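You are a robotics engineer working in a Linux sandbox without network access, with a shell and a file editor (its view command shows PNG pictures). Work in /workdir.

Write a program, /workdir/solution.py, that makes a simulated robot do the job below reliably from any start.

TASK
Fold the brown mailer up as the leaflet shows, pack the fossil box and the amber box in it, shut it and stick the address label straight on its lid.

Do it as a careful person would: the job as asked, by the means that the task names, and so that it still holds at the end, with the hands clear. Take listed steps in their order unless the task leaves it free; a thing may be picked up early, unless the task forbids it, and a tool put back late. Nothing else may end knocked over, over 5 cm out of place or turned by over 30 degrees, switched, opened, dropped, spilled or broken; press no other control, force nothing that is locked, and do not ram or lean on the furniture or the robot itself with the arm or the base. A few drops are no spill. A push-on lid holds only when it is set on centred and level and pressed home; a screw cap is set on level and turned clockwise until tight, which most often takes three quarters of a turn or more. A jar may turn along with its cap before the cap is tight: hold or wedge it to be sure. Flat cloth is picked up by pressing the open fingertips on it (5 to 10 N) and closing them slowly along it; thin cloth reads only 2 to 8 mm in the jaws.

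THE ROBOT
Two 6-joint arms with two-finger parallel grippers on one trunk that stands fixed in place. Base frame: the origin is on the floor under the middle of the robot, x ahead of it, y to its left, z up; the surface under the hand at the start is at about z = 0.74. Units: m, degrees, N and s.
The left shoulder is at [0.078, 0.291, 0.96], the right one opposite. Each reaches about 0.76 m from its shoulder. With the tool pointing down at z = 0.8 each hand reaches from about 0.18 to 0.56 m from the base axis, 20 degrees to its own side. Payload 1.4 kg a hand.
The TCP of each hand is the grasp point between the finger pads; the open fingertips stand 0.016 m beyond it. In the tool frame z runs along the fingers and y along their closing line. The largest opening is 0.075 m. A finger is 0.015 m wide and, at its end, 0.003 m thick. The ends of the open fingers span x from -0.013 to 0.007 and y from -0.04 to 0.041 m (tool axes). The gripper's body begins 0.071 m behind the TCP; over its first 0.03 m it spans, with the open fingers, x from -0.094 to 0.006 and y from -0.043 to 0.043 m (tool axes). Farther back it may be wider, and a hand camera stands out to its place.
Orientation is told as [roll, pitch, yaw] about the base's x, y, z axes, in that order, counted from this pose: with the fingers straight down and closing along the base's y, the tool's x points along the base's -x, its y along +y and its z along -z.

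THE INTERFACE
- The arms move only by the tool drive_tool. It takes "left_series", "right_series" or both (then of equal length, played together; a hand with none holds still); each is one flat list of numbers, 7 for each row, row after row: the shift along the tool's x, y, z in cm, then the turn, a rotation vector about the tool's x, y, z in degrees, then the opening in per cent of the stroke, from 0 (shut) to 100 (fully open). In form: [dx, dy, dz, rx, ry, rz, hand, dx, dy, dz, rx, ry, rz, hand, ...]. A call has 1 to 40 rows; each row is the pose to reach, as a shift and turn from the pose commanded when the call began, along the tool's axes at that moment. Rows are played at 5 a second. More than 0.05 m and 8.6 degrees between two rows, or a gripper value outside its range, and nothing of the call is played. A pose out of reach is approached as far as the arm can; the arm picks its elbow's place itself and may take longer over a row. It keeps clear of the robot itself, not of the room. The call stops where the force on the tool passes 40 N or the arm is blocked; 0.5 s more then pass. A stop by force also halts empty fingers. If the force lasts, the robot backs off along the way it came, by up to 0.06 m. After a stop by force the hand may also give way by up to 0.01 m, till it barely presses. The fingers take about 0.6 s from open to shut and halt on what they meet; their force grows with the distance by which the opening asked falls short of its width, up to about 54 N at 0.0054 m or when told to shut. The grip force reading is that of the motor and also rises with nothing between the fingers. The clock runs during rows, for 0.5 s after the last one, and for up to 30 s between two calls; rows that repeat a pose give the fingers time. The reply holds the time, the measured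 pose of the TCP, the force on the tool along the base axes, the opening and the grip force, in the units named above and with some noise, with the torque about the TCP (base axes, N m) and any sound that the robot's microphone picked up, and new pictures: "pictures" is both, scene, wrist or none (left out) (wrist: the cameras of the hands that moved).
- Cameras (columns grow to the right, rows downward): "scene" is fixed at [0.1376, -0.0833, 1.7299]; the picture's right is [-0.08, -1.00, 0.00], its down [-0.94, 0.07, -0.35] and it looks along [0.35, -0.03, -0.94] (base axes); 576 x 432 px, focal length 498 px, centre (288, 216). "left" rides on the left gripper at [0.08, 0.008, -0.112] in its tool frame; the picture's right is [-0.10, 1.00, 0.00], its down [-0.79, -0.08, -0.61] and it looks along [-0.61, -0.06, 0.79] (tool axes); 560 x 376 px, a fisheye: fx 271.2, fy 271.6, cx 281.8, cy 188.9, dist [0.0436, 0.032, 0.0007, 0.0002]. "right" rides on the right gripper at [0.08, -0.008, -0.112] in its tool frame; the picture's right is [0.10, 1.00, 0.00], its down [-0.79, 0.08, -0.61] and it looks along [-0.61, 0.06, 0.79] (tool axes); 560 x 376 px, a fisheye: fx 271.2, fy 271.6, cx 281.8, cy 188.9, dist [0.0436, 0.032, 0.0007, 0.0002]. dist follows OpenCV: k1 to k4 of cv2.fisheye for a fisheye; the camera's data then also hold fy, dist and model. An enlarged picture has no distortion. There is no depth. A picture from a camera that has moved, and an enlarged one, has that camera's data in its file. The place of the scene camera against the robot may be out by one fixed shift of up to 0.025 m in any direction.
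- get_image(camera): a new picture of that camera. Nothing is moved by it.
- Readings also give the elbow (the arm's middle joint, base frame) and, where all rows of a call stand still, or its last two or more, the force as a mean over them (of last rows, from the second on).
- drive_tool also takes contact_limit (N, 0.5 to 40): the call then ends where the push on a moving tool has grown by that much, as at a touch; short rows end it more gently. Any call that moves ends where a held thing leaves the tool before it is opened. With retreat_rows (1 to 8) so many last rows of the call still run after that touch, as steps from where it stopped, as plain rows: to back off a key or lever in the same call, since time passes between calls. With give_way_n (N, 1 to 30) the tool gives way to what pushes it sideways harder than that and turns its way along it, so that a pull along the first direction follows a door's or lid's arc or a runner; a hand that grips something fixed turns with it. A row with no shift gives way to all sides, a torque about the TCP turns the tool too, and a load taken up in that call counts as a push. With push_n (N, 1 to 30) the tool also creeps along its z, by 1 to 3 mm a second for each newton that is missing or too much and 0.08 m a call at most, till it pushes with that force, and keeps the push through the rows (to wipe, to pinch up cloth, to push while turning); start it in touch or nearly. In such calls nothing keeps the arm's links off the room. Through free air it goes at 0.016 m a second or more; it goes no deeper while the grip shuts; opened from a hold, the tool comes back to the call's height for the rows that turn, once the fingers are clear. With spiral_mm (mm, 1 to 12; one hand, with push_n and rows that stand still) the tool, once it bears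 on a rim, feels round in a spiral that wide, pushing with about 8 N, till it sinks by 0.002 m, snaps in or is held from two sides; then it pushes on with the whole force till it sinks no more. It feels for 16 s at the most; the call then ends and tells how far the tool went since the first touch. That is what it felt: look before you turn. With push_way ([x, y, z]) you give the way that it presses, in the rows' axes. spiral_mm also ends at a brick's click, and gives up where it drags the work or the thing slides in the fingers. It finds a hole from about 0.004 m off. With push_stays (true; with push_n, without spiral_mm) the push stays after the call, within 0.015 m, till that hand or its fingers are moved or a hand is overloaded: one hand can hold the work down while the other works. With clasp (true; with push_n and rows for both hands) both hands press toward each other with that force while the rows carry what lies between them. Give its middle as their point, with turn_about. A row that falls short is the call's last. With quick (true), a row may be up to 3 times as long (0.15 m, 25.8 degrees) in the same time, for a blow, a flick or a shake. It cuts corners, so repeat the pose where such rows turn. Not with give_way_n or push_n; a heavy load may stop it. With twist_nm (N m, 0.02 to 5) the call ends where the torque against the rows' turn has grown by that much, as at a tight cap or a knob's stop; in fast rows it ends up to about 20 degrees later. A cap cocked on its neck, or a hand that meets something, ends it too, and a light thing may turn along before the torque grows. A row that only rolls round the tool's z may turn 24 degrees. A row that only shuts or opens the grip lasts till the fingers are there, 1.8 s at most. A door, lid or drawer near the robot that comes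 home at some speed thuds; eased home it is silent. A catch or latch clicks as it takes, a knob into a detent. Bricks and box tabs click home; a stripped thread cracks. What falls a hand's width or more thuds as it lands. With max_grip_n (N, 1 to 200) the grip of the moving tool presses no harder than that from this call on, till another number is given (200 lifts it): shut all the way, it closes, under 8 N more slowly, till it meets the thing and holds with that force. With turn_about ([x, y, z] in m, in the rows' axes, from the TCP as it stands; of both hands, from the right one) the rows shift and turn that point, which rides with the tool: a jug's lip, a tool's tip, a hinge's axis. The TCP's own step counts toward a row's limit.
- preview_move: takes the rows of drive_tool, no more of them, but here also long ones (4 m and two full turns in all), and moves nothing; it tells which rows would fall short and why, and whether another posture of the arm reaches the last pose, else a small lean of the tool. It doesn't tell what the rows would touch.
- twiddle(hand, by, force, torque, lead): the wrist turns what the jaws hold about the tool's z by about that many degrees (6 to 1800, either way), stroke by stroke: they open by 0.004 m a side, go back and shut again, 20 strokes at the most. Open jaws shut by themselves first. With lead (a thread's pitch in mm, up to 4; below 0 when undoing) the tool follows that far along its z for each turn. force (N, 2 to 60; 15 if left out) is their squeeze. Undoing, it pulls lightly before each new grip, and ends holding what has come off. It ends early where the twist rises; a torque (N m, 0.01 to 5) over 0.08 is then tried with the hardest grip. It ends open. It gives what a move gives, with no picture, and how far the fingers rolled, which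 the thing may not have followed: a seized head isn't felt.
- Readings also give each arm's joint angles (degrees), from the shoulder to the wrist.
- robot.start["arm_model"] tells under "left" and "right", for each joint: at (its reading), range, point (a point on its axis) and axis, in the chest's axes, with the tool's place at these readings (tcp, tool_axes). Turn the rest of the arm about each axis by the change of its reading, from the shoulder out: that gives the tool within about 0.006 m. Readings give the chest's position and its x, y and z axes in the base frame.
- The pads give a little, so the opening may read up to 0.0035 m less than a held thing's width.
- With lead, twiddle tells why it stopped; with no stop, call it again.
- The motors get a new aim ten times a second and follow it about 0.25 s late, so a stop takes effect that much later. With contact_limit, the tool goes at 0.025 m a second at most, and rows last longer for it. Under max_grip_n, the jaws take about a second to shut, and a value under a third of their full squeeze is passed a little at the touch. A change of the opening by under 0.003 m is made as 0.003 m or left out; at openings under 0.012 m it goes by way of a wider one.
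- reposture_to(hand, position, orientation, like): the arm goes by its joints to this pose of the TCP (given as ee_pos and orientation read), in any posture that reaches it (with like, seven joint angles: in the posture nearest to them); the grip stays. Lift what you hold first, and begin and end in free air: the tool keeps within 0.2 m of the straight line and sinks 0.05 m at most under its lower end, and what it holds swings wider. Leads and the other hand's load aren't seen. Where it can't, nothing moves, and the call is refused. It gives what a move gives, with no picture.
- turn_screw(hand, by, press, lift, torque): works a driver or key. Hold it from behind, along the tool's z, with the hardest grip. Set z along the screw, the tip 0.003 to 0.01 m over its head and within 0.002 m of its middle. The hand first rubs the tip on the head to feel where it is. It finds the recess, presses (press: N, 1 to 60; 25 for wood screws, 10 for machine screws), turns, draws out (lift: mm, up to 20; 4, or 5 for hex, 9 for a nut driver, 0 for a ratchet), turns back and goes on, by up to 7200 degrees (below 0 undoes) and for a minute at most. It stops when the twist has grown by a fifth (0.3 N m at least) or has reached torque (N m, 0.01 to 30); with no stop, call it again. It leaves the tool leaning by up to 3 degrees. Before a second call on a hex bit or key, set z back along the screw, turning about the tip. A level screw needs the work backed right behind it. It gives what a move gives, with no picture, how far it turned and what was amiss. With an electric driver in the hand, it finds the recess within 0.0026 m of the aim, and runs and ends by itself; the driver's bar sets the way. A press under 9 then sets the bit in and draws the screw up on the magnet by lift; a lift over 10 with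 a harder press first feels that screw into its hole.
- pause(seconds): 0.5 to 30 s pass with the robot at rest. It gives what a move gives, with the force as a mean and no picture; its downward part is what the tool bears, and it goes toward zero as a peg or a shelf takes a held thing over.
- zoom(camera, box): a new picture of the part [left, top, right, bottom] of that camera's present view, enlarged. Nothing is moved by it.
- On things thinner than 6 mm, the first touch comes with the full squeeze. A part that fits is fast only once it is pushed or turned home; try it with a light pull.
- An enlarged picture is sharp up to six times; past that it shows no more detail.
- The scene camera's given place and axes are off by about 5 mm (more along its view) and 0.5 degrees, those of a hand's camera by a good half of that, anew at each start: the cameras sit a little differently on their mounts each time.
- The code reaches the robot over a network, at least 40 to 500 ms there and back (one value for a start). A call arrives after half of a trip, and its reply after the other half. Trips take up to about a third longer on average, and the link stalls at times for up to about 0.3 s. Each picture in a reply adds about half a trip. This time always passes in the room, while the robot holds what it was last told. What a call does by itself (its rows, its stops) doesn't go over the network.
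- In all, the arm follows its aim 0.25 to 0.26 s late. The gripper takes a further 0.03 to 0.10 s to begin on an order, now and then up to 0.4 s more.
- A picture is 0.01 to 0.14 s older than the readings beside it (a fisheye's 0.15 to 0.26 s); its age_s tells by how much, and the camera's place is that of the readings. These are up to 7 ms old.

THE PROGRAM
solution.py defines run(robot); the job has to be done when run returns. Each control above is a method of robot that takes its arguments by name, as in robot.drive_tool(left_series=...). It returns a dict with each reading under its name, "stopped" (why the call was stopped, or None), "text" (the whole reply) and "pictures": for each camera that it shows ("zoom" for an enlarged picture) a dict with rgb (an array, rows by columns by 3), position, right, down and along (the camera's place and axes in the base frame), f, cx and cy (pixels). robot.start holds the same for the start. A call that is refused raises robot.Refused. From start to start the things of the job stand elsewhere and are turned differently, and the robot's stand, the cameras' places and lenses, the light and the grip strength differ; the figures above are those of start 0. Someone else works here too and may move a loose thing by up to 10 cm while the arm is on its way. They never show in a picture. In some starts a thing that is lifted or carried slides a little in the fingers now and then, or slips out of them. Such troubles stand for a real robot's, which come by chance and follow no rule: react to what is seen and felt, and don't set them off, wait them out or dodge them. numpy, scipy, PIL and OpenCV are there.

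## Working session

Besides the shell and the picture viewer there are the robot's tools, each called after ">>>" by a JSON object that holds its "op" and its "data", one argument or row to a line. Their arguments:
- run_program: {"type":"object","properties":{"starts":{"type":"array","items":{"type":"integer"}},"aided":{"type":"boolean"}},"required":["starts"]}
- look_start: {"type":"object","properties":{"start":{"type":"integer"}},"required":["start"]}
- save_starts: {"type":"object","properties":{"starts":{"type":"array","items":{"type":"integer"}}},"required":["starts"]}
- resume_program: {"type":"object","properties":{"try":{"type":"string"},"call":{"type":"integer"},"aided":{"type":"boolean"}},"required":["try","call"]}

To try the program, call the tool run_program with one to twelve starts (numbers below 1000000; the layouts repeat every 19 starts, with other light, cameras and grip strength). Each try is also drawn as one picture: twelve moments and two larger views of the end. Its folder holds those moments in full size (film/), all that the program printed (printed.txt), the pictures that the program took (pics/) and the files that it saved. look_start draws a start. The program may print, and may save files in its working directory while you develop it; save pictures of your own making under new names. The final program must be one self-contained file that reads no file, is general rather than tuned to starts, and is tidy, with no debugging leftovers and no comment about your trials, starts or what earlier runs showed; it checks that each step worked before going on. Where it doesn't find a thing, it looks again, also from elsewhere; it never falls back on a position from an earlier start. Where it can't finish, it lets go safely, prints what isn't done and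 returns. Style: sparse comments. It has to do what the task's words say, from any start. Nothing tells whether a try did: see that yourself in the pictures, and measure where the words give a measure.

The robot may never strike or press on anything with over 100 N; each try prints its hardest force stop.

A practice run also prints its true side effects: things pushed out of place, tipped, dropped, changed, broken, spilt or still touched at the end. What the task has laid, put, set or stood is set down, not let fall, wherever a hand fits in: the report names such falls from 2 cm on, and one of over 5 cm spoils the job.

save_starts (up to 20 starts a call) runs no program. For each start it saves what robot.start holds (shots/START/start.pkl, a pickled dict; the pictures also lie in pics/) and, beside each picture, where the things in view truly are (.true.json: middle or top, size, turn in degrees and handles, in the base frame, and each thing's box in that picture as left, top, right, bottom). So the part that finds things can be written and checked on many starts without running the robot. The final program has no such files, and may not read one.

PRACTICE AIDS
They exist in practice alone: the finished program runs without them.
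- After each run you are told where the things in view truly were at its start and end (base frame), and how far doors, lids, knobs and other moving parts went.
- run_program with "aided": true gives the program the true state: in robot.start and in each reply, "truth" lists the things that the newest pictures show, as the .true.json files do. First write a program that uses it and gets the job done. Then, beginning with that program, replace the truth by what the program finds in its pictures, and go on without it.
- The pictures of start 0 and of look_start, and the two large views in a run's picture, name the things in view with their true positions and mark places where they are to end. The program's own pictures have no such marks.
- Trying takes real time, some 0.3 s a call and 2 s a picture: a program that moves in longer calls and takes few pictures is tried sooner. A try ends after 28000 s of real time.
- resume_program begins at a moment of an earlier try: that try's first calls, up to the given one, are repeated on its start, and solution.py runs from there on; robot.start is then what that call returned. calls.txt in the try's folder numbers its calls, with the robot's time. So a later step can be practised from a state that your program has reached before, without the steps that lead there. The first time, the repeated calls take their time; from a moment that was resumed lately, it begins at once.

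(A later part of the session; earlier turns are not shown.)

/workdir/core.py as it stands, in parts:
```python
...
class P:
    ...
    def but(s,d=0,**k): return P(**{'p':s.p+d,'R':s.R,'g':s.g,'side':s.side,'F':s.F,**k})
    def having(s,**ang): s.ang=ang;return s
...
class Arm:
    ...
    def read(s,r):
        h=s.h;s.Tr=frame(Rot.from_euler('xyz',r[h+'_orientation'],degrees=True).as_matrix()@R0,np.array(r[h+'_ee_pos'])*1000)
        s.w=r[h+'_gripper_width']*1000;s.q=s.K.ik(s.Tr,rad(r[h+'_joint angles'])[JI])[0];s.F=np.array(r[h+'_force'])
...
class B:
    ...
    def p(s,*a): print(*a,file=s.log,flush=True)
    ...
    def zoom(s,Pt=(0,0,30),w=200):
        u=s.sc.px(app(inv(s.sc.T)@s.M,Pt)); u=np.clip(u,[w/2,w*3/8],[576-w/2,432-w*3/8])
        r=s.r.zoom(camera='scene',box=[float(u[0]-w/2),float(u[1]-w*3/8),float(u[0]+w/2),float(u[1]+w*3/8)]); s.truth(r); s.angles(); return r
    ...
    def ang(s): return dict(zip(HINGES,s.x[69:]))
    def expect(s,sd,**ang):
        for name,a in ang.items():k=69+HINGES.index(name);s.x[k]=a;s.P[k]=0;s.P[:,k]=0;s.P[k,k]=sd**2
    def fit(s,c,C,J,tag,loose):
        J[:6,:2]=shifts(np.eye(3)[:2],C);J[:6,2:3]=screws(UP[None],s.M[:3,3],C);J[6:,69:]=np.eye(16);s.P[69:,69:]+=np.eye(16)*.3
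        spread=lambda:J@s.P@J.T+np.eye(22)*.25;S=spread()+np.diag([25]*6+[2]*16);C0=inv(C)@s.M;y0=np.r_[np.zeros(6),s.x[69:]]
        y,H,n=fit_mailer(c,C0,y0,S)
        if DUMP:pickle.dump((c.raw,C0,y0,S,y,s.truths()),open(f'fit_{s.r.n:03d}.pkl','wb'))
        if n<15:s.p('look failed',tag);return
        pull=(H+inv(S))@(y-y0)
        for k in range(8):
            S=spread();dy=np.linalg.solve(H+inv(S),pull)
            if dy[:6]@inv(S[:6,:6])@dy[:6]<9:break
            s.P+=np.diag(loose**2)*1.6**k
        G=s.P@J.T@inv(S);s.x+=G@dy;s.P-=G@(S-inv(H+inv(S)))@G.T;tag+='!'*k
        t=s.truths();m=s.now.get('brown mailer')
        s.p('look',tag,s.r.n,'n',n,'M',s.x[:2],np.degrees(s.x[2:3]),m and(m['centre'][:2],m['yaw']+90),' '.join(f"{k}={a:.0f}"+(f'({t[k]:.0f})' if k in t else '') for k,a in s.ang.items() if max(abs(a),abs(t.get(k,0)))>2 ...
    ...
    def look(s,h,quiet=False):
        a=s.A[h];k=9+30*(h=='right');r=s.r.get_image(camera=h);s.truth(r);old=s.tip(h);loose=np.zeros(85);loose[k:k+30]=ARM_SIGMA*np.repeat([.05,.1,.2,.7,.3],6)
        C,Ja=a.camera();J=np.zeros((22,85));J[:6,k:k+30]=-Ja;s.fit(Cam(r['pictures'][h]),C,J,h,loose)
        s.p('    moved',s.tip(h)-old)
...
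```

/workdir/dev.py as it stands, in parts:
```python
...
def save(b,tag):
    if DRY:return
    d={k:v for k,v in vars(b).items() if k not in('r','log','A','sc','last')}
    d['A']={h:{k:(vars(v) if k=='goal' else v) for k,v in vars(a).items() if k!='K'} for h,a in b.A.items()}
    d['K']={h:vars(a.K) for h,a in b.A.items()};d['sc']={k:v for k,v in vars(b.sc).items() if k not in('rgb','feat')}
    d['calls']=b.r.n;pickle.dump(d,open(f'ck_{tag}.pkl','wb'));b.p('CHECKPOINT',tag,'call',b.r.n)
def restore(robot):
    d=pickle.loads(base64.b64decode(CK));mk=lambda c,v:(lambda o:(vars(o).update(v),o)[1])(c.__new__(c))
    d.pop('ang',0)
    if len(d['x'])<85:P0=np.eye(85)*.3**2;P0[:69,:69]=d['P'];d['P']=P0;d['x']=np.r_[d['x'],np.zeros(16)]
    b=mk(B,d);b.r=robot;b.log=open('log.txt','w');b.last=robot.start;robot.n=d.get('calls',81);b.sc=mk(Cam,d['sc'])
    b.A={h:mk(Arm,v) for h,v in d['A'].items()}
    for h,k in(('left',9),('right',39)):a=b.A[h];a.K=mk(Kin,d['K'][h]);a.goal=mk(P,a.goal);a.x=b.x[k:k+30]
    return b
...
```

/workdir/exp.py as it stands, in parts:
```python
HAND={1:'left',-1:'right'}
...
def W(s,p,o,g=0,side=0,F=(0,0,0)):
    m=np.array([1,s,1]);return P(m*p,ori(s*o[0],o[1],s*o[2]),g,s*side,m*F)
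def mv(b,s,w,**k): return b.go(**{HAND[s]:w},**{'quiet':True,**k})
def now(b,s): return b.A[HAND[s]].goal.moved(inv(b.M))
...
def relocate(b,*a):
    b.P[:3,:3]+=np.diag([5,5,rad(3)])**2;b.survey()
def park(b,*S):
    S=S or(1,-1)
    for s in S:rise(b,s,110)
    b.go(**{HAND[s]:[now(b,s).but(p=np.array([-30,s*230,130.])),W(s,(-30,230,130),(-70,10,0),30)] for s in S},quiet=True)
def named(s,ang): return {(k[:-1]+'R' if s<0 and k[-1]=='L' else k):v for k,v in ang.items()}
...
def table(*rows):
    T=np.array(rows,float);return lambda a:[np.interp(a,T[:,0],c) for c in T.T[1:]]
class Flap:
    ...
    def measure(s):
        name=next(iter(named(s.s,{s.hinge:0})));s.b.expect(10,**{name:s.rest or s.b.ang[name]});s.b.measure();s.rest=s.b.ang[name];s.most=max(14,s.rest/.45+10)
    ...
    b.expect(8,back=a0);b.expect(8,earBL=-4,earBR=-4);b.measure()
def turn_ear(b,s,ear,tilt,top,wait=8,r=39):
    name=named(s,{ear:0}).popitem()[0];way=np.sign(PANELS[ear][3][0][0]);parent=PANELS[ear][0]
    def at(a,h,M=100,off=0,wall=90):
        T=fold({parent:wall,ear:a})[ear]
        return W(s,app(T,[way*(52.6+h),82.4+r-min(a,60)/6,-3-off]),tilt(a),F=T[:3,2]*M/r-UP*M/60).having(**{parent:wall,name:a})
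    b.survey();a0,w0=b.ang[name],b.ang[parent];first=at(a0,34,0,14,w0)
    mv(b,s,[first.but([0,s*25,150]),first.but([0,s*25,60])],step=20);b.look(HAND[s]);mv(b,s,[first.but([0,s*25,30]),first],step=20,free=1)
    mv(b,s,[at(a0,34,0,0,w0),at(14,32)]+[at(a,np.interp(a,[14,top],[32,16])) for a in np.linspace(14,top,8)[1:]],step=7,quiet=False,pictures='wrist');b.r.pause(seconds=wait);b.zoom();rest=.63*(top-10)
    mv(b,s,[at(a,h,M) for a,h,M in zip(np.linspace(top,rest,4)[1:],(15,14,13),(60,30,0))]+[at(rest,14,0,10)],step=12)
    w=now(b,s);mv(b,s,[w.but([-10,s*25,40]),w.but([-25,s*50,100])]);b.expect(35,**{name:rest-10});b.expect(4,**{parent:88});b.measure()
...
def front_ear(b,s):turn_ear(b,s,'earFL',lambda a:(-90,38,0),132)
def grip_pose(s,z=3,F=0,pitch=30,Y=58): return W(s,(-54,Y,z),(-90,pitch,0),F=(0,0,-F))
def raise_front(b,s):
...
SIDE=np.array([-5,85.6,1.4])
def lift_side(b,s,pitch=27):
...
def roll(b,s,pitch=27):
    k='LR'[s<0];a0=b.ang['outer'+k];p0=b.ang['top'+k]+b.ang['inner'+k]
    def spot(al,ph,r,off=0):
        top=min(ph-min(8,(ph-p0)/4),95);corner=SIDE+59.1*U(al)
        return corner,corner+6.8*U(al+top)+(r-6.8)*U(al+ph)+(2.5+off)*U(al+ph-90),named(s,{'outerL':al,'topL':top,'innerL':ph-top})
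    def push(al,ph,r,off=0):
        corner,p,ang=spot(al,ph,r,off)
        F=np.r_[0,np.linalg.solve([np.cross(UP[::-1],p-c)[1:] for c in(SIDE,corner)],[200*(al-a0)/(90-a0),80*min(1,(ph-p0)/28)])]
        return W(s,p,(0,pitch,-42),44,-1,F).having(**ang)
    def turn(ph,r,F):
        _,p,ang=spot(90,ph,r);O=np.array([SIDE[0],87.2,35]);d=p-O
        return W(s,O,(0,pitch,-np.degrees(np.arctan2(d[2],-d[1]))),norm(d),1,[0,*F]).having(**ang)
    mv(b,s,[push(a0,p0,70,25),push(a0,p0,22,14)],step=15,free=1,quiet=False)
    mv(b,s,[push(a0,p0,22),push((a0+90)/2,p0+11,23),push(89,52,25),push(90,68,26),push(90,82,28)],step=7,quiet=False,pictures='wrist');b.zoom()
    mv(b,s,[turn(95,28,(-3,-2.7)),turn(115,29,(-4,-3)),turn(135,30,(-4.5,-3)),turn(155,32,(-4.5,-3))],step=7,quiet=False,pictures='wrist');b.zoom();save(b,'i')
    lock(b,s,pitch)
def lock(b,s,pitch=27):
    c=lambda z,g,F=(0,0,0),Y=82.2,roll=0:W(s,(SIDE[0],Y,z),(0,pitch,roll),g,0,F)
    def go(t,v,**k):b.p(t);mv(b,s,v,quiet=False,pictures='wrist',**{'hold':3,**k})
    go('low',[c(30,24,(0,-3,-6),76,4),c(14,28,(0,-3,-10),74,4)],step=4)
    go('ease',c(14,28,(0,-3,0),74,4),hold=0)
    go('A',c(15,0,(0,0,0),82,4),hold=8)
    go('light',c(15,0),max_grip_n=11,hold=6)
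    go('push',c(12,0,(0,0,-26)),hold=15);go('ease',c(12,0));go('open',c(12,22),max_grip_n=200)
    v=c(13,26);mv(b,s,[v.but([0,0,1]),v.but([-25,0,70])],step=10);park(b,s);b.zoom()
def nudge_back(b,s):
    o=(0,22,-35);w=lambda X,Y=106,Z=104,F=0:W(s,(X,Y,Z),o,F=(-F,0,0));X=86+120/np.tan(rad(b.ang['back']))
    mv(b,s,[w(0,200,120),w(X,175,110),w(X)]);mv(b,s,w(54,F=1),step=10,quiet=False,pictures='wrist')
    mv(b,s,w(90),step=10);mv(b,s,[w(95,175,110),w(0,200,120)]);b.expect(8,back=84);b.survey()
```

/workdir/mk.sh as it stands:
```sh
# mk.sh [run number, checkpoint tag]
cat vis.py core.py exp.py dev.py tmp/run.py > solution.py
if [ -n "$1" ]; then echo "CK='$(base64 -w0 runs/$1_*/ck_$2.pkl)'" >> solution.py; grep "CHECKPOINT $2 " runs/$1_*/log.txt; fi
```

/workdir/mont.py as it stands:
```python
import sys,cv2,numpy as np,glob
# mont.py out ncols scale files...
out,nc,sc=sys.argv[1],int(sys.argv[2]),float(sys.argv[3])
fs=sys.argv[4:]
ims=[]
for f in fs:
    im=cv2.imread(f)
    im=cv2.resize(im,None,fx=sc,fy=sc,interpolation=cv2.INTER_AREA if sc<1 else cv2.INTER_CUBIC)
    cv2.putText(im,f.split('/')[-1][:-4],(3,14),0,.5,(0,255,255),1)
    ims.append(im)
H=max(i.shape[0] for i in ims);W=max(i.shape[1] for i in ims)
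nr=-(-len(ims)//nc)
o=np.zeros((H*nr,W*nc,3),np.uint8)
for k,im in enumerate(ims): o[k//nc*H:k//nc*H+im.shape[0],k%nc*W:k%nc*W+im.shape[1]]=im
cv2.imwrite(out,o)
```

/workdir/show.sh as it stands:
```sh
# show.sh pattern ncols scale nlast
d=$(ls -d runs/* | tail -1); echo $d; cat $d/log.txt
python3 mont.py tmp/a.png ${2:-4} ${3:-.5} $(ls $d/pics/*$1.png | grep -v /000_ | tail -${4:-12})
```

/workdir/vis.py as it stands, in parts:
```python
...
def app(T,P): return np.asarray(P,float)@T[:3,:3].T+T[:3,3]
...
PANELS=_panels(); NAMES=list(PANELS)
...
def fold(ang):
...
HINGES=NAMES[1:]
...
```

```bash
cd /workdir
python3 - <<'E'
s=open('exp.py').read()
a=s.index("def lock(");b=s.index("def nudge_back")
s=s[:a]+'''def lock(b,s,pitch=27):
    c=lambda z,g,F=(0,0,0),Y=82.2,roll=0:W(s,(SIDE[0],Y,z),(0,pitch,roll),g,0,F)
    def go(t,v,**k):b.p(t);mv(b,s,v,quiet=False,pictures='wrist',**{'hold':3,**k})
    go('low',[c(30,24,(0,-3,-6),76,4),c(12,28,(0,-3,-11),74,4),c(12,28,(0,-3,0),74,4)],step=4,hold=0)
    go('A',c(14,0,(0,0,0),82,4),hold=6)
    go('light',c(14,0),max_grip_n=11,hold=3)
    go('push',c(12,0,(0,0,-26)),hold=10);go('open',[c(10,0),c(12,24)],max_grip_n=200)
    v=c(13,26);mv(b,s,[v.but([0,0,1]),v.but([-25,0,70])],step=10);park(b,s)
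    b.expect(3,**named(s,dict(outerL=90,topL=82,innerL=98)));b.expect(1,**named(s,dict(earFL=90,earBL=90)))
def let_go(b,s):
    w=now(b,s).but(F=(0,0,0));mv(b,s,[w,w.but([-6,0,3],g=36)],hold=2);mv(b,s,w.but([-6,s*30,70],g=36),step=12);park(b,s)
def take_front(b,s):
    w=lambda z,g,F=0:W(s,(-56,45+(z-20)*.3,z),(-90,30,0),g,0,(0,0,-F))
    mv(b,s,[w(130,44),w(85,44)]);b.look(HAND[s]);mv(b,s,w(22,44),step=12,free=1);mv(b,s,w(22,0),hold=3);mv(b,s,w(20,0,20).but([2,0,0]),hold=3,quiet=False);b.expect(2,front=90);relocate(b)
'''+s[b:]
open('exp.py','w').write(s)
s=open('exp.py').read()
a=s.index("def turn_ear");b=s.index("def grip_pose")
s=s[:a]+'''def turn_ear(b,s,ear,wall,tilt,r,h,top,wait=8):
    name=named(s,{ear:0}).popitem()[0];X=np.sign(PANELS[ear][3][0][0])*(54+h);parent=PANELS[ear][0]
    def at(a,M=100,off=0):
        T=fold({parent:wall(a),ear:a})[ear]
        return W(s,app(T,[X,82.4+r-min(a,60)/6,-3-off]),tilt(a),F=T[:3,2]*M/r).having(**{parent:wall(a),name:a})
    a0=b.ang[name];first=at(a0,0,14);mv(b,s,[first.but([0,s*25,150]),first.but([0,s*25,60])],step=20);b.look(HAND[s]);mv(b,s,[first.but([0,s*25,30]),first],step=20)
    mv(b,s,[at(a0,0),at(14)]+[at(a) for a in np.linspace(14,top,8)[1:]],step=7,quiet=False,pictures='wrist');b.r.pause(seconds=wait);b.zoom();rest=.6*(top-10)
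    mv(b,s,[at(a,M) for a,M in zip(np.linspace(top,rest,4)[1:],(60,30,0))]+[at(rest,0,10)],step=12)
    w=now(b,s);mv(b,s,[w.but([-10,s*25,40]),w.but([-25,s*50,100])]);b.expect(35,**{name:rest-10});b.expect(8,**{parent:wall(top)});b.measure()
def back_ear(b,s,free=True):
    w0=b.ang['back'];turn_ear(b,s,'earBL',lambda a:np.interp(a,[0,14,60,125],[w0,88,84,75] if free else [w0,88,88,84]),table((0,15,12,-45),(45,15,15,-45),(90,0,42,-40),(150,-10,42,-25)),39,22,148)
def front_ear(b,s):turn_ear(b,s,'earFL',lambda a:88,lambda a:(-90,38,0),38,28,122)
'''+s[b:]
open('exp.py','w').write(s)
E
cat > tmp/run.py <<'E'
ANG=dict(back=65,front=90)
def main(robot):
    b=restore(robot);lock(b,1);let_go(b,-1);b.expect(6,front=82);relocate(b);save(b,'j');take_front(b,1);save(b,'k');s=-1
    back_ear(b,s,False);front_ear(b,s);save(b,'l');lift_side(b,s);save(b,'m');roll(b,s);save(b,'n');let_go(b,1);b.expect(6,front=82);relocate(b);save(b,'o')
E
sed -i "s/;b.zoom();save(b,'i')/;b.zoom()/" exp.py
bash mk.sh 058 i
```

```text
CHECKPOINT i call 205
```

>>> {"op": "resume_program", "data": {
  "try": "runs/058_start15",
  "call": 205,
  "aided": true
}}

```text
start 15: the program ran to its end; ended at 659 s after 72 calls; force stops 0; side effects: swap box front is still touched; swap box right side is still touched; swap box right inner is still touched; swap box left inner is still touched; picture: runs/062_start15/film.png
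truly, at the start (base frame, m): brown mailer middle [0.359, -0.015, 0.741], turned -81.0 degrees; fossil box middle [0.484, 0.263, 0.753], turned -87.0 degrees; brown mailer inside top [0.363, -0.015, 0.743], turned -81.0 degrees; amber box middle [0.388, 0.258, 0.753], turned -87.0 degrees; address label middle [0.444, -0.408, 0.815], turned -64.0 degrees; brown mailer right front ear middle [0.295, -0.133, 0.741], turned to -0.0 degrees (shut 90.0, open 0.0); brown mailer left inner wall middle [0.33, 0.163, 0.741], turned to 0.0 degrees (shut 90.0, open 0.0); brown mailer right outer wall middle [0.378, -0.129, 0.741], turned to -0.0 degrees (shut 90.0, open 0.0); brown mailer left wall top middle [0.335, 0.131, 0.741], turned to 0.0 degrees (shut 90.0, open 0.0); brown mailer right wall top middle [0.383, -0.162, 0.741], turned to 0.0 degrees (shut 90.0, open 0.0); brown mailer left outer wall middle [0.341, 0.099, 0.741], turned to -0.0 degrees (shut 90.0, open 0.0); brown mailer front wall middle [0.277, -0.028, 0.741], turned to 0.0 degrees (shut 90.0, open 0.0); brown mailer right inner wall middle [0.388, -0.194, 0.741], turned to 0.0 degrees (shut 90.0, open 0.0); swap tray middle [0.436, 0.26, 0.746], turned -87.0 degrees; brown mailer left back ear middle [0.423, 0.103, 0.741], turned to 0.0 degrees (shut 90.0, open 0.0); brown mailer right back ear middle [0.457, -0.107, 0.741], turned to 0.0 degrees (shut 90.0, open 0.0)
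truly, at the end (base frame, m): brown mailer middle [0.39, -0.031, 0.741], turned -94.0 degrees; fossil box middle [0.484, 0.263, 0.753], turned -87.0 degrees; brown mailer inside top [0.394, -0.032, 0.743], turned -94.0 degrees; amber box middle [0.388, 0.258, 0.753], turned -87.0 degrees; address label middle [0.444, -0.408, 0.815], turned -64.0 degrees; brown mailer right wall top middle [0.385, -0.113, 0.8], turned to 99.1 degrees (shut 90.0, open 0.0); brown mailer right inner wall middle [0.386, -0.096, 0.774], turned to 52.9 degrees (shut 90.0, open 0.0); brown mailer right outer wall middle [0.384, -0.117, 0.771], turned to 90.4 degrees (shut 90.0, open 0.0); brown mailer right front ear middle [0.355, -0.111, 0.769], turned to 90.0 degrees (shut 90.0, open 0.0); brown mailer right back ear middle [0.416, -0.115, 0.77], turned to 90.7 degrees (shut 90.0, open 0.0); brown mailer front wall middle [0.337, -0.027, 0.771], turned to 90.6 degrees (shut 90.0, open 0.0); brown mailer left inner wall middle [0.396, 0.047, 0.773], turned to 97.9 degrees (shut 90.0, open 0.0); brown mailer left outer wall middle [0.396, 0.055, 0.771], turned to 89.6 degrees (shut 90.0, open 0.0); brown mailer left wall top middle [0.396, 0.051, 0.801], turned to 81.4 degrees (shut 90.0, open 0.0); brown mailer right lid wing middle [0.443, -0.131, 0.853], turned to -1.4 degrees (shut 90.0, open 0.0); brown mailer back wall middle [0.445, -0.035, 0.771], turned to 88.0 degrees (shut 90.0, open 0.0)
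truly, parts that move: brown mailer right front ear turns from 90 (shut) to 0 (open) degrees: -0 at the start, -0 to 136.3 on the way, 90 at the end; brown mailer left inner wall turns from 90 (shut) to 0 (open) degrees: 0 at the start, 0 to 112.3 on the way, 97.9 at the end; brown mailer right outer wall turns from 90 (shut) to 0 (open) degrees: -0 at the start, -0 to 90.5 on the way, 90.4 at the end; brown mailer left wall top turns from 90 (shut) to 0 (open) degrees: 0 at the start, 0 to 98.7 on the way, 81.4 at the end; brown mailer right wall top turns from 90 (shut) to 0 (open) degrees: 0 at the start, 0 to 99.1 on the way, 99.1 at the end; brown mailer left outer wall turns from 90 (shut) to 0 (open) degrees: -0 at the start, -0 to 90.4 on the way, 89.6 at the end; brown mailer front wall turns from 90 (shut) to 0 (open) degrees: 0 at the start, 0 to 90.6 on the way, 90.6 at the end; brown mailer right inner wall turns from 90 (shut) to 0 (open) degrees: 0 at the start, -4.5 to 53 on the way, 52.9 at the end
[('main', 621), ('roll', 573), ('lock', 577), ('go', 576), ('mv', 421), ('go', 374), ('play', 353)] RuntimeError("['right hand out of reach, approached as far as the arm can: row 3 (row 3: the arm would meet the other arm; short by 0.006 m and 3.0 degrees)']")
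```

```bash
cd /workdir; bash show.sh zoom 4 .5 8 | uniq | cut -c1-200; cat runs/062*/printed.txt
```

```text
runs/062_start15
low
 l t 482.9 want [-5. 74. 12.] err [-1.   1.2  7.8] rot [ 0.  -0.5  0.7] F [ 2.2 -3.8 -5.1] w 26.9
   t 482.9 [0.392, -0.034, 0.742] -5.0 0 back=86 front=90 earBL=90 earFL=90 innerL=60 wingL=2 outerL=90 topL=98
A
 l t 485.6 want [-5. 82. 14.] err [3.  0.1 7.5] rot [-0.4 -0.7  0.4] F [ 1.2 -0.6 -3.9] w 9.0
   t 485.6 [0.394, -0.036, 0.741] -7.0 0 back=86 front=90 earBL=90 earFL=90 innerL=112 wingL=2 outerL=90 topL=68
light
 l t 487.6 want [-5.  82.2 14. ] err [ 3.1 -0.3  6.9] rot [ 0.5 -0.9 -0.4] F [ 1.2 -0.7 -3.7] w 9.0
   t 487.6 [0.394, -0.036, 0.741] -7.0 0 back=86 front=89 earBL=90 earFL=90 innerL=112 wingL=2 outerL=90 topL=68
push
   TEXT ['heard: click, click']
 l t 492.9 want [-5.  82.2 12. ] err [ 0.2 -2.4 -4.6] rot [-0.5  0.2 -1.4] F [ -1.5   1.  -22.4] w 9.1
   t 492.9 [0.394, -0.036, 0.741] -6.0 0 back=88 front=89 earBL=90 earFL=90 innerL=99 wingL=2 outerL=90 topL=81
open
 l t 497.2 want [-5.  82.2 12. ] err [ 1.4  3.  -0.5] rot [ 0.8 -0.3 -0.3] F [-0.5 -0.4  0.4] w 25.0
   t 497.2 [0.394, -0.035, 0.742] -6.0 0 back=88 front=89 earBL=90 earFL=90 innerL=98 wingL=2 outerL=90 topL=81
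look scene 218 n 277 M [393.8 -35.3] [-5.6] ([0.395, -0.035], -5.0) front=79 back=88 earFL=90(90) earBL=90 outerL=89(90) topL=82(81) innerL=98 earBR=-7(-8)
CHECKPOINT j call 218
look left 220 n 165 M [394.5 -36.9] [-5.5] ([0.395, -0.035], -5.0) front=79(89) back=88(88) earFL=90 earBL=90(90) outerL=90(90) topL=82(81) innerL=97(98) earBR=-7
    moved [-1.6  2.7  0. ]
 l t 529.5 want [-54.  45.  20.] err [-5.5  1.5 -1. ] rot [0.9 0.3 0.1] F [  0.7  -0.3 -20.5] w 2.1
look scene 224 n 219 M [389.  -34.6] [-4.8] ([0.388, -0.033], -5.0) front=89(90) back=88(88) earFL=90 earBL=90(90) outerL=89(90) topL=82(81) innerL=97(98) earBR=-7
CHECKPOINT k call 224
look right 226 n 140 M [388.  -35.8] [-4.8] ([0.388, -0.033], -5.0) front=89(90) back=89(88) earFL=90(90) earBL=90(90) outerL=89(90) topL=82(81) innerL=97(98) earBR=-6(-8)
    moved [2.3 2.4 2.8]
 r t 544.0 want [ 37.3 -60.1  25.3] err [ 0.6 -1.5  1.2] rot [-0.1 -0.  -0.8] F [ 3.5  2.9 -2.4] w 0.0
   t 544.0 [0.389, -0.032, 0.741] -4.0 0 back=88 front=90 innerL=98 outerL=90 topL=81 lid=-5 earBR=154 wingR=-12
   t 544.0 [0.389, -0.032, 0.741] -4.0 0 back=88 front=90 innerL=98 outerL=90 topL=81 lid=-5 earBR=155 wingR=-12
look scene 233 n 197 M [388.4 -35.3] [-4.7] ([0.389, -0.032], -4.0) front=89(90) back=86(88) earFL=90 earBL=90 outerL=89(90) topL=82(81) innerL=97(98) earBR=89(92)
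look right 235 n 175 M [387.3 -34.8] [-4.7] ([0.389, -0.032], -4.0) front=89(90) back=86(88) earFL=90 earBL=90(90) outerL=89(90) topL=82(81) innerL=97(98) earBR=90(92)
    moved [ 1.6 -2.8 -1.8]
 r t 573.2 want [-28.9 -71.3  30.3] err [0.8 6.6 3.2] rot [ 1.7 -0.2  1.1] F [-1.3  0.7  0.2] w 0.0
   t 573.2 [0.389, -0.032, 0.741] -4.0 0 back=88 front=90 earBL=90 innerL=98 outerL=90 topL=81 earBR=92 earFR=134 wingR=-1
   t 573.2 [0.389, -0.032, 0.741] -4.0 0 back=88 front=90 earBL=90 innerL=98 outerL=90 topL=81 earBR=92 earFR=136 wingR=-1
look scene 242 n 198 M [387.3 -34.4] [-4.6] ([0.389, -0.032], -4.0) front=80(90) back=86(88) earFL=90 earBL=90(90) outerL=90(90) topL=82(81) innerL=97(98) earFR=86(80) earBR=90
CHECKPOINT l call 242
 r t 598.8 want [  -5.  -207.2   -2. ] err [ 0.1 -1.7  1.5] rot [0.1 0.2 0.5] F [ 0.2  3.4 -3.5] w 31.4
 r t 601.2 want [  -4.9 -170.3   68.9] err [-1.   7.6  0.5] rot [1.6 0.  0.5] F [ 0.3  0.7 -1.3] w 31.0
   t 601.2 [0.389, -0.032, 0.741] -4.0 0 back=88 front=90 earBL=90 innerL=98 outerL=90 topL=81 earBR=92 earFR=80 innerR=-1 wingR=-1 topR=10
look scene 249 n 202 M [387.3 -34.2] [-4.5] ([0.389, -0.032], -4.0) front=80(90) back=86(88) earFL=90 earBL=90(90) outerL=90(90) topL=82(81) innerL=97(98) earFR=86(80) earBR=90(92) topR=9(10)
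 r t 612.6 want [  -5.  -207.2   -2. ] err [ 0.8 -1.   1.2] rot [ 0.4 -0.2  0.3] F [ 0.1  3.2 -3.1] w 31.2
 r t 615.0 want [  -4.2 -169.6   68.9] err [ 1.   0.3 -0.2] rot [ 0.6 -0.4  0.3] F [-0.2  2.2 -1.4] w 31.0
   t 615.0 [0.389, -0.032, 0.741] -4.0 0 back=88 front=90 earBL=90 innerL=98 outerL=90 topL=81 earBR=92 earFR=80 innerR=14 wingR=-1 outerR=13 topR=42
look scene 256 n 205 M [387.7 -34.3] [-4.6] ([0.389, -0.032], -4.0) front=80(90) back=86(88) earFL=90 earBL=90(90) outerL=90(90) topL=82(81) innerL=97(98) earFR=86(80) earBR=90(92) topR=16(18)
 r t 621.6 want [  -5.  -216.7   24.9] err [ 0.6 -1.   2. ] rot [ 0.4 -0.1  0.1] F [ 0.4  0.7 -2. ] w 31.0
 r t 622.9 want [  -5.  -216.7    7. ] err [ 0.8 -1.1 -0.7] rot [ 0.4 -0.2  0.1] F [-0.2  0.   0.4] w 31.0
 r t 624.7 want [  -5.  -199.3    7. ] err [ 0.8  1.  -1. ] rot [ 0.5 -0.3  0.5] F [-0.4 -0.   2. ] w 31.0
 r t 628.0 want [  -5.  -153.    54.8] err [ 7.  -1.8  4.1] rot [ 0.3 -1.3 -0. ] F [-0.3  2.  -1.2] w 31.0
   t 628.0 [0.389, -0.032, 0.741] -4.0 0 front=90 earBL=90 innerL=98 outerL=90 topL=81 earBR=92 earFR=80 innerR=13 wingR=-1 outerR=13 topR=53
 r t 630.9 want [  -5.  -152.5   55.6] err [ 6.1 -0.7  3.7] rot [ 0.4 -1.4 -0.1] F [-0.2  0.8 -0.2] w 2.1
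   t 630.9 [0.389, -0.032, 0.742] -4.0 0 front=90 earBL=90 innerL=98 outerL=90 topL=81 earBR=92 earFR=80 innerR=10 wingR=-1 outerR=13 topR=56
 r t 634.2 want [ -5.  -86.  103.2] err [8.1 8.8 3.6] rot [ 2.5 -1.6 -0.3] F [-1.1  2.8  0.6] w 2.1
   t 634.2 [0.389, -0.032, 0.742] -4.0 0 back=88 front=91 innerL=98 outerL=90 topL=81 lid=-2 earBR=92 earFR=90 innerR=-4 wingR=-1 outerR=90 topR=15
look right 269 n 178 M [387.3 -34.7] [-4.6] ([0.39, -0.032], -4.0) front=80(91) back=86(88) earFL=90 earBL=90(90) outerL=90(90) topL=82(81) innerL=97(98) earFR=86(86) earBR=89 outerR=43(43) topR=22(22
    moved [1.3 1.4 0.5]
look scene 270 n 229 M [387.5 -34.6] [-4.6] ([0.39, -0.032], -4.0) front=80(91) back=86(88) earFL=90 earBL=90(90) outerL=90(90) topL=82(81) innerL=97(98) earFR=86(86) earBR=89 outerR=43(43) topR=21(22
CHECKPOINT m call 270
 r t 648.8 want [  -5.  -152.9   55. ] err [-0.6  0.3 -2.2] rot [-0.2  0.   0.3] F [-0.9 -1.6  1.9] w 44.0
 r t 653.1 want [ -5.  -58.4  67.8] err [-0.4 -2.2 -0.3] rot [-0.   0.1 -0.1] F [ 0.9  4.2 -4. ] w 44.2
   t 653.1 [0.39, -0.032, 0.742] -4.0 0 back=88 front=91 innerL=98 outerL=90 topL=81 earBR=92 earFR=90 innerR=9 wingR=-1 outerR=90 topR=77
   TEXT ['stopped in row 8 (right hand): the held thing left the tool; the commanded pose is now the measured one']
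 r t 657.3 want [ -5.  -87.2  35. ] err [2.1 2.5 5.4] rot [ 0.8 -0.3  0.2] F [ 1.4  5.2 -6.9] w 21.0
   t 657.3 [0.39, -0.031, 0.741] -4.0 0 back=88 front=91 innerL=98 outerL=90 topL=81 earBR=91 earFR=90 innerR=50 wingR=-1 outerR=90 topR=99
low
   TEXT ['right hand out of reach, approached as far as the arm can: row 3 (row 3: the arm would meet the other arm; short by 0.006 m and 3.0 degrees)']
STOP right [ -4.3 -72.9  34. ] want [ -5. -74.  12.] [-0.8, -4.2, 5.0] [-0.07, -0.01, -0.03] [38.7, 22.6, 0.0, 125.0, 7.2, 108.8, 34.6] [0.155, -0.224, 1.204]
[('main', 621), ('roll', 573), ('lock', 577), ('go', 576), ('mv', 421), ('go', 374), ('play', 353)] RuntimeError("['right hand out of reach, approached as far as the arm can: row 3 (row 3: the arm would meet the other arm; short by 0.006 m and 3.0 degrees)']")
```

```bash
cd /workdir
python3 - <<'E'
s=open('exp.py').read()
a=s.index("    go('push',c(12,0");b=s.index("    b.expect(3,**named(s,dict(outerL=90")
s=s[:a]+'''    go('push',c(12,0,(0,0,-26)),hold=10);go('hold',c(7,0,(0,0,-20)),max_grip_n=200)
'''+s[b:]
s=s.replace("def take_front","def leave_side(b,s):\n    w=now(b,s).but(F=(0,0,0));mv(b,s,[w,w.but([0,0,3],g=26)],hold=2);mv(b,s,w.but([-25,0,75],g=26),step=12);park(b,s)\ndef take_front")
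s=s.replace("b.expect(3,**named(s,dict(outerL=90,topL=82,innerL=98)));b.expect(1,**named(s,dict(earFL=90,earBL=90)))","b.fix(**named(s,dict(outerL=89.6,topL=82,innerL=98,earFL=90,earBL=90,front=89.5,back=88)))")
s=s.replace("(150,-10,42,-25)),39,22,148)","(150,-10,46,-27)),39,22,145)")
open('exp.py','w').write(s)
s=open('core.py').read()
s=s.replace("    def fit(s,c,C,J,tag,loose):","    def fix(s,**ang):s.expect(.2,**ang);s.fixed=getattr(s,'fixed',set())|set(ang)\n    def fit(s,c,C,J,tag,loose):")
s=s.replace("s.P[69:,69:]+=np.eye(16)*.3\n","free=np.array([n not in getattr(s,'fixed',()) for n in HINGES]);s.P[69:,69:]+=np.diag(free*.3)\n")
s=s.replace("S=spread()+np.diag([25]*6+[2]*16)","S=spread()+np.diag(np.r_[[25]*6,2*free])")
open('core.py','w').write(s)
E
cat > tmp/run.py <<'E'
ANG=dict(back=65,front=90)
def main(robot):
    b=restore(robot);lock(b,1);let_go(b,-1);relocate(b);save(b,'k');s=-1
    back_ear(b,s,False);front_ear(b,s);save(b,'l');lift_side(b,s);save(b,'m');roll(b,s);save(b,'n');leave_side(b,1);leave_side(b,-1);relocate(b);save(b,'o')
    b.r.get_image(camera='scene')
E
bash mk.sh 058 i
```

```text
CHECKPOINT i call 205
```

>>> {"op": "resume_program", "data": {
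  "try": "runs/058_start15",
  "call": 205,
  "aided": true
}}

```text
start 15: the program ran to its end; ended at 629 s after 58 calls; force stops 0; side effects: swap box is still touched; swap box right side is still touched; swap box right inner is still touched; swap box left side is still touched; swap box left inner is still touched; picture: runs/063_start15/film.png
truly, at the start (base frame, m): brown mailer middle [0.359, -0.015, 0.741], turned -81.0 degrees; fossil box middle [0.484, 0.263, 0.753], turned -87.0 degrees; brown mailer inside top [0.363, -0.015, 0.743], turned -81.0 degrees; amber box middle [0.388, 0.258, 0.753], turned -87.0 degrees; address label middle [0.444, -0.408, 0.815], turned -64.0 degrees; brown mailer right front ear middle [0.295, -0.133, 0.741], turned to -0.0 degrees (shut 90.0, open 0.0); brown mailer left inner wall middle [0.33, 0.163, 0.741], turned to 0.0 degrees (shut 90.0, open 0.0); brown mailer right outer wall middle [0.378, -0.129, 0.741], turned to -0.0 degrees (shut 90.0, open 0.0); brown mailer left wall top middle [0.335, 0.131, 0.741], turned to 0.0 degrees (shut 90.0, open 0.0); brown mailer right wall top middle [0.383, -0.162, 0.741], turned to 0.0 degrees (shut 90.0, open 0.0); brown mailer left outer wall middle [0.341, 0.099, 0.741], turned to -0.0 degrees (shut 90.0, open 0.0); brown mailer front wall middle [0.277, -0.028, 0.741], turned to 0.0 degrees (shut 90.0, open 0.0); brown mailer right inner wall middle [0.388, -0.194, 0.741], turned to 0.0 degrees (shut 90.0, open 0.0); swap tray middle [0.436, 0.26, 0.746], turned -87.0 degrees; brown mailer left back ear middle [0.423, 0.103, 0.741], turned to 0.0 degrees (shut 90.0, open 0.0); brown mailer right back ear middle [0.457, -0.107, 0.741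], turned to 0.0 degrees (shut 90.0, open 0.0)
truly, at the end (base frame, m): brown mailer middle [0.399, -0.033, 0.741], turned -94.0 degrees; fossil box middle [0.484, 0.263, 0.753], turned -87.0 degrees; brown mailer inside top [0.403, -0.033, 0.743], turned -94.0 degrees; amber box middle [0.388, 0.258, 0.753], turned -87.0 degrees; address label middle [0.444, -0.408, 0.815], turned -64.0 degrees; brown mailer right front ear middle [0.362, -0.113, 0.77], turned to 89.5 degrees (shut 90.0, open 0.0); brown mailer left front ear middle [0.374, 0.052, 0.77], turned to 89.5 degrees (shut 90.0, open 0.0); brown mailer right outer wall middle [0.393, -0.118, 0.771], turned to 89.6 degrees (shut 90.0, open 0.0); brown mailer right inner wall middle [0.393, -0.112, 0.773], turned to 99.1 degrees (shut 90.0, open 0.0); brown mailer left outer wall middle [0.405, 0.053, 0.771], turned to 89.6 degrees (shut 90.0, open 0.0); brown mailer left inner wall middle [0.405, 0.047, 0.773], turned to 99.2 degrees (shut 90.0, open 0.0); brown mailer right wall top middle [0.393, -0.115, 0.801], turned to 81.3 degrees (shut 90.0, open 0.0); brown mailer left wall top middle [0.405, 0.05, 0.801], turned to 81.3 degrees (shut 90.0, open 0.0); brown mailer right back ear middle [0.424, -0.117, 0.77], turned to 89.5 degrees (shut 90.0, open 0.0); brown mailer front wall middle [0.345, -0.029, 0.771], turned to 89.2 degrees (shut 90.0, open 0.0); brown mailer back wall middle [0.454, -0.036, 0.771], turned to 87.9 degrees (shut 90.0, open 0.0)
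truly, parts that move: brown mailer right front ear turns from 90 (shut) to 0 (open) degrees: -0 at the start, -0 to 139.1 on the way, 89.5 at the end; brown mailer left inner wall turns from 90 (shut) to 0 (open) degrees: 0 at the start, 0 to 112.3 on the way, 99.2 at the end; brown mailer right outer wall turns from 90 (shut) to 0 (open) degrees: -0 at the start, -0 to 90.4 on the way, 89.6 at the end; brown mailer left wall top turns from 90 (shut) to 0 (open) degrees: 0 at the start, 0 to 98.7 on the way, 81.3 at the end; brown mailer right wall top turns from 90 (shut) to 0 (open) degrees: 0 at the start, 0 to 99.4 on the way, 81.3 at the end; brown mailer left outer wall turns from 90 (shut) to 0 (open) degrees: -0 at the start, -0 to 90.4 on the way, 89.6 at the end; brown mailer front wall turns from 90 (shut) to 0 (open) degrees: 0 at the start, 0 to 89.7 on the way, 89.2 at the end; brown mailer right inner wall turns from 90 (shut) to 0 (open) degrees: 0 at the start, -5.2 to 109.9 on the way, 99.1 at the end
[('main', 623), ('roll', 574), ('lock', 581), ('go', 577), ('mv', 422), ('go', 375), ('play', 354)] RuntimeError('["right hand out of reach, approached as far as the arm can: row 11 (row 11: the arm would meet the robot\'s body; short by 0.011 m and 2.0 degrees)", \'heard: click, click\']')
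```

```bash
cd /workdir; bash show.sh scene 1 1.5 1 | uniq | cut -c1-170 | grep -v "^ [lr] t"; cat runs/063*/printed.txt
```

```text
runs/063_start15
low
   t 482.9 [0.392, -0.034, 0.742] -6.0 0 back=86 front=90 earBL=90 earFL=90 innerL=60 wingL=2 outerL=90 topL=98
A
   t 485.6 [0.394, -0.036, 0.741] -7.0 0 back=86 front=90 earBL=90 earFL=90 innerL=112 wingL=2 outerL=90 topL=68
light
   t 487.6 [0.394, -0.036, 0.741] -6.0 0 back=86 front=89 earBL=90 earFL=90 innerL=112 wingL=2 outerL=90 topL=68
push
   TEXT ['heard: click, click']
   t 492.9 [0.393, -0.035, 0.741] -6.0 0 back=88 front=89 earBL=90 earFL=90 innerL=99 outerL=90 topL=81 earBR=-8
hold
   t 495.2 [0.393, -0.035, 0.741] -6.0 0 back=88 front=89 earBL=90 earFL=90 innerL=99 outerL=90 topL=81 earBR=-8
look scene 215 n 227 M [392.7 -35.1] [-6.1] ([0.394, -0.035], -6.0) front=89(89) back=88(88) earFL=90(90) earBL=90(90) outerL=90(90) topL=82(82) innerL=98(99) earBR=-7
CHECKPOINT k call 215
look right 217 n 131 M [391.7 -36.5] [-6.2] ([0.394, -0.035], -6.0) front=89(89) back=88(88) earFL=90(90) earBL=90(90) outerL=90(90) topL=82(82) innerL=98(99) earBR=-6(-8
    moved [0.5 3.8 1.8]
   t 520.3 [0.396, -0.035, 0.743] -5.0 1 back=88 front=89 earFL=90 innerL=99 outerL=90 topL=82 earBR=152 wingR=-5
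   t 520.3 [0.397, -0.034, 0.743] -4.0 1 back=88 front=89 earFL=90 innerL=99 outerL=90 topL=82 earBR=149 wingR=-3
look scene!! 224 n 214 M [393.6 -35.4] [-4.7] ([0.397, -0.034], -4.0) front=89(89) back=87(88) earFL=90(90) earBL=90 outerL=90(90) topL=82(82) innerL=98(99) earBR=85(87)
look right 226 n 179 M [392.4 -34.1] [-4.8] ([0.397, -0.034], -4.0) front=89(89) back=87(88) earFL=90(90) earBL=90(90) outerL=90(90) topL=82(82) innerL=98(99) earBR=86
    moved [ 0.1 -2.4 -2.4]
   t 548.6 [0.397, -0.034, 0.742] -4.0 1 back=88 front=89 earBL=90 earFL=90 innerL=99 outerL=90 topL=82 earBR=87 earFR=139
   t 548.6 [0.397, -0.034, 0.742] -5.0 0 back=88 front=89 earBL=90 earFL=90 innerL=99 outerL=90 topL=82 earBR=87 earFR=139
look scene 233 n 193 M [393.1 -34.4] [-4.8] ([0.397, -0.034], -5.0) front=80(89) back=87(88) earFL=90(90) earBL=90(90) outerL=90(90) topL=82(82) innerL=98(99) earFR=46(82
CHECKPOINT l call 233
   t 576.5 [0.397, -0.034, 0.742] -5.0 0 front=89 earBL=90 earFL=90 innerL=99 outerL=90 topL=82 earFR=82 innerR=15 wingR=-1 outerR=11 topR=43
look scene 240 n 230 M [393.7 -34.6] [-4.7] ([0.397, -0.034], -5.0) front=80(89) back=87(88) earFL=90(90) earBL=90(90) outerL=90(90) topL=82(82) innerL=98(99) earFR=83 ea
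   t 590.1 [0.397, -0.034, 0.742] -5.0 0 earBL=90 earFL=90 innerL=99 outerL=90 topL=82 earBR=87 earFR=82 innerR=12 wingR=-1 outerR=14 topR=54
   t 593.3 [0.397, -0.034, 0.742] -5.0 0 front=89 earBL=90 earFL=90 innerL=99 outerL=90 topL=82 earBR=87 earFR=82 innerR=9 outerR=13 topR=57
   t 596.8 [0.397, -0.034, 0.742] -5.0 0 front=89 earFL=90 innerL=99 outerL=90 topL=82 earBR=90 earFR=90 innerR=-5 wingR=-1 outerR=90 topR=15
   t 596.8 [0.397, -0.033, 0.742] -5.0 0 front=89 earFL=90 innerL=99 outerL=90 topL=82 earBR=90 earFR=90 innerR=-5 wingR=-1 outerR=90 topR=15
look right 253 n 172 M [393.7 -35.3] [-4.7] ([0.398, -0.034], -4.0) front=80(89) back=87(88) earFL=90(90) earBL=90(90) outerL=90(90) topL=82(82) innerL=98(99) earFR=83 ea
    moved [ 0.5  1.2 -0.1]
look scene 254 n 219 M [394.2 -35.3] [-4.7] ([0.398, -0.034], -4.0) front=80(89) back=87(88) earFL=90(90) earBL=90(90) outerL=90(90) topL=82(82) innerL=98(99) earFR=84 ea
CHECKPOINT m call 254
   t 615.5 [0.398, -0.033, 0.742] -5.0 0 front=89 earFL=90 innerL=99 outerL=90 topL=82 earBR=90 earFR=90 innerR=8 wingR=-1 outerR=90 topR=77
   t 618.0 [0.398, -0.033, 0.741] -4.0 0 front=89 earBL=90 earFL=90 innerL=99 outerL=90 topL=81 earBR=90 earFR=90 innerR=49 outerR=90 topR=99
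low
   t 621.6 [0.398, -0.033, 0.742] -4.0 0 back=88 front=89 earFL=90 innerL=99 outerL=90 topL=82 earBR=90 earFR=90 innerR=67 outerR=90 topR=93
A
   t 624.3 [0.399, -0.033, 0.743] -4.0 1 back=88 front=89 earFL=90 innerL=99 outerL=90 topL=82 earBR=90 earFR=90 innerR=110 outerR=90 topR=71
light
   t 626.2 [0.399, -0.033, 0.742] -4.0 0 back=88 front=89 earFL=90 innerL=99 outerL=90 topL=81 earBR=90 earFR=90 innerR=110 outerR=90 topR=70
push
   TEXT ["right hand out of reach, approached as far as the arm can: row 11 (row 11: the arm would meet the robot's body; short by 0.011 m and 2.0 degrees)", 'heard: clic
STOP right [ -8.6 -75.6   7.3] want [ -5.  -82.2  12. ] [3.1, 1.9, 17.6] [-0.22, -0.08, -0.04] [36.0, 27.6, 0.0, 126.3, 3.2, 105.0, 33.2] [0.1752, -0.2161, 1.1941]
[('main', 623), ('roll', 574), ('lock', 581), ('go', 577), ('mv', 422), ('go', 375), ('play', 354)] RuntimeError('["right hand out of reach, approached as far as the arm can: row 11 (row 11: the arm would meet the robot\'s body; short by 0.011 m and 2.0 degrees)", \'heard: click, click\']')ls: cannot access 'runs/063_start15/pics/*scene.png': No such file or directory
Traceback (most recent call last):
  File "/workdir/mont.py", line 11, in <module>
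    H=max(i.shape[0] for i in ims);W=max(i.shape[1] for i in ims)
ValueError: max() iterable argument is empty
```

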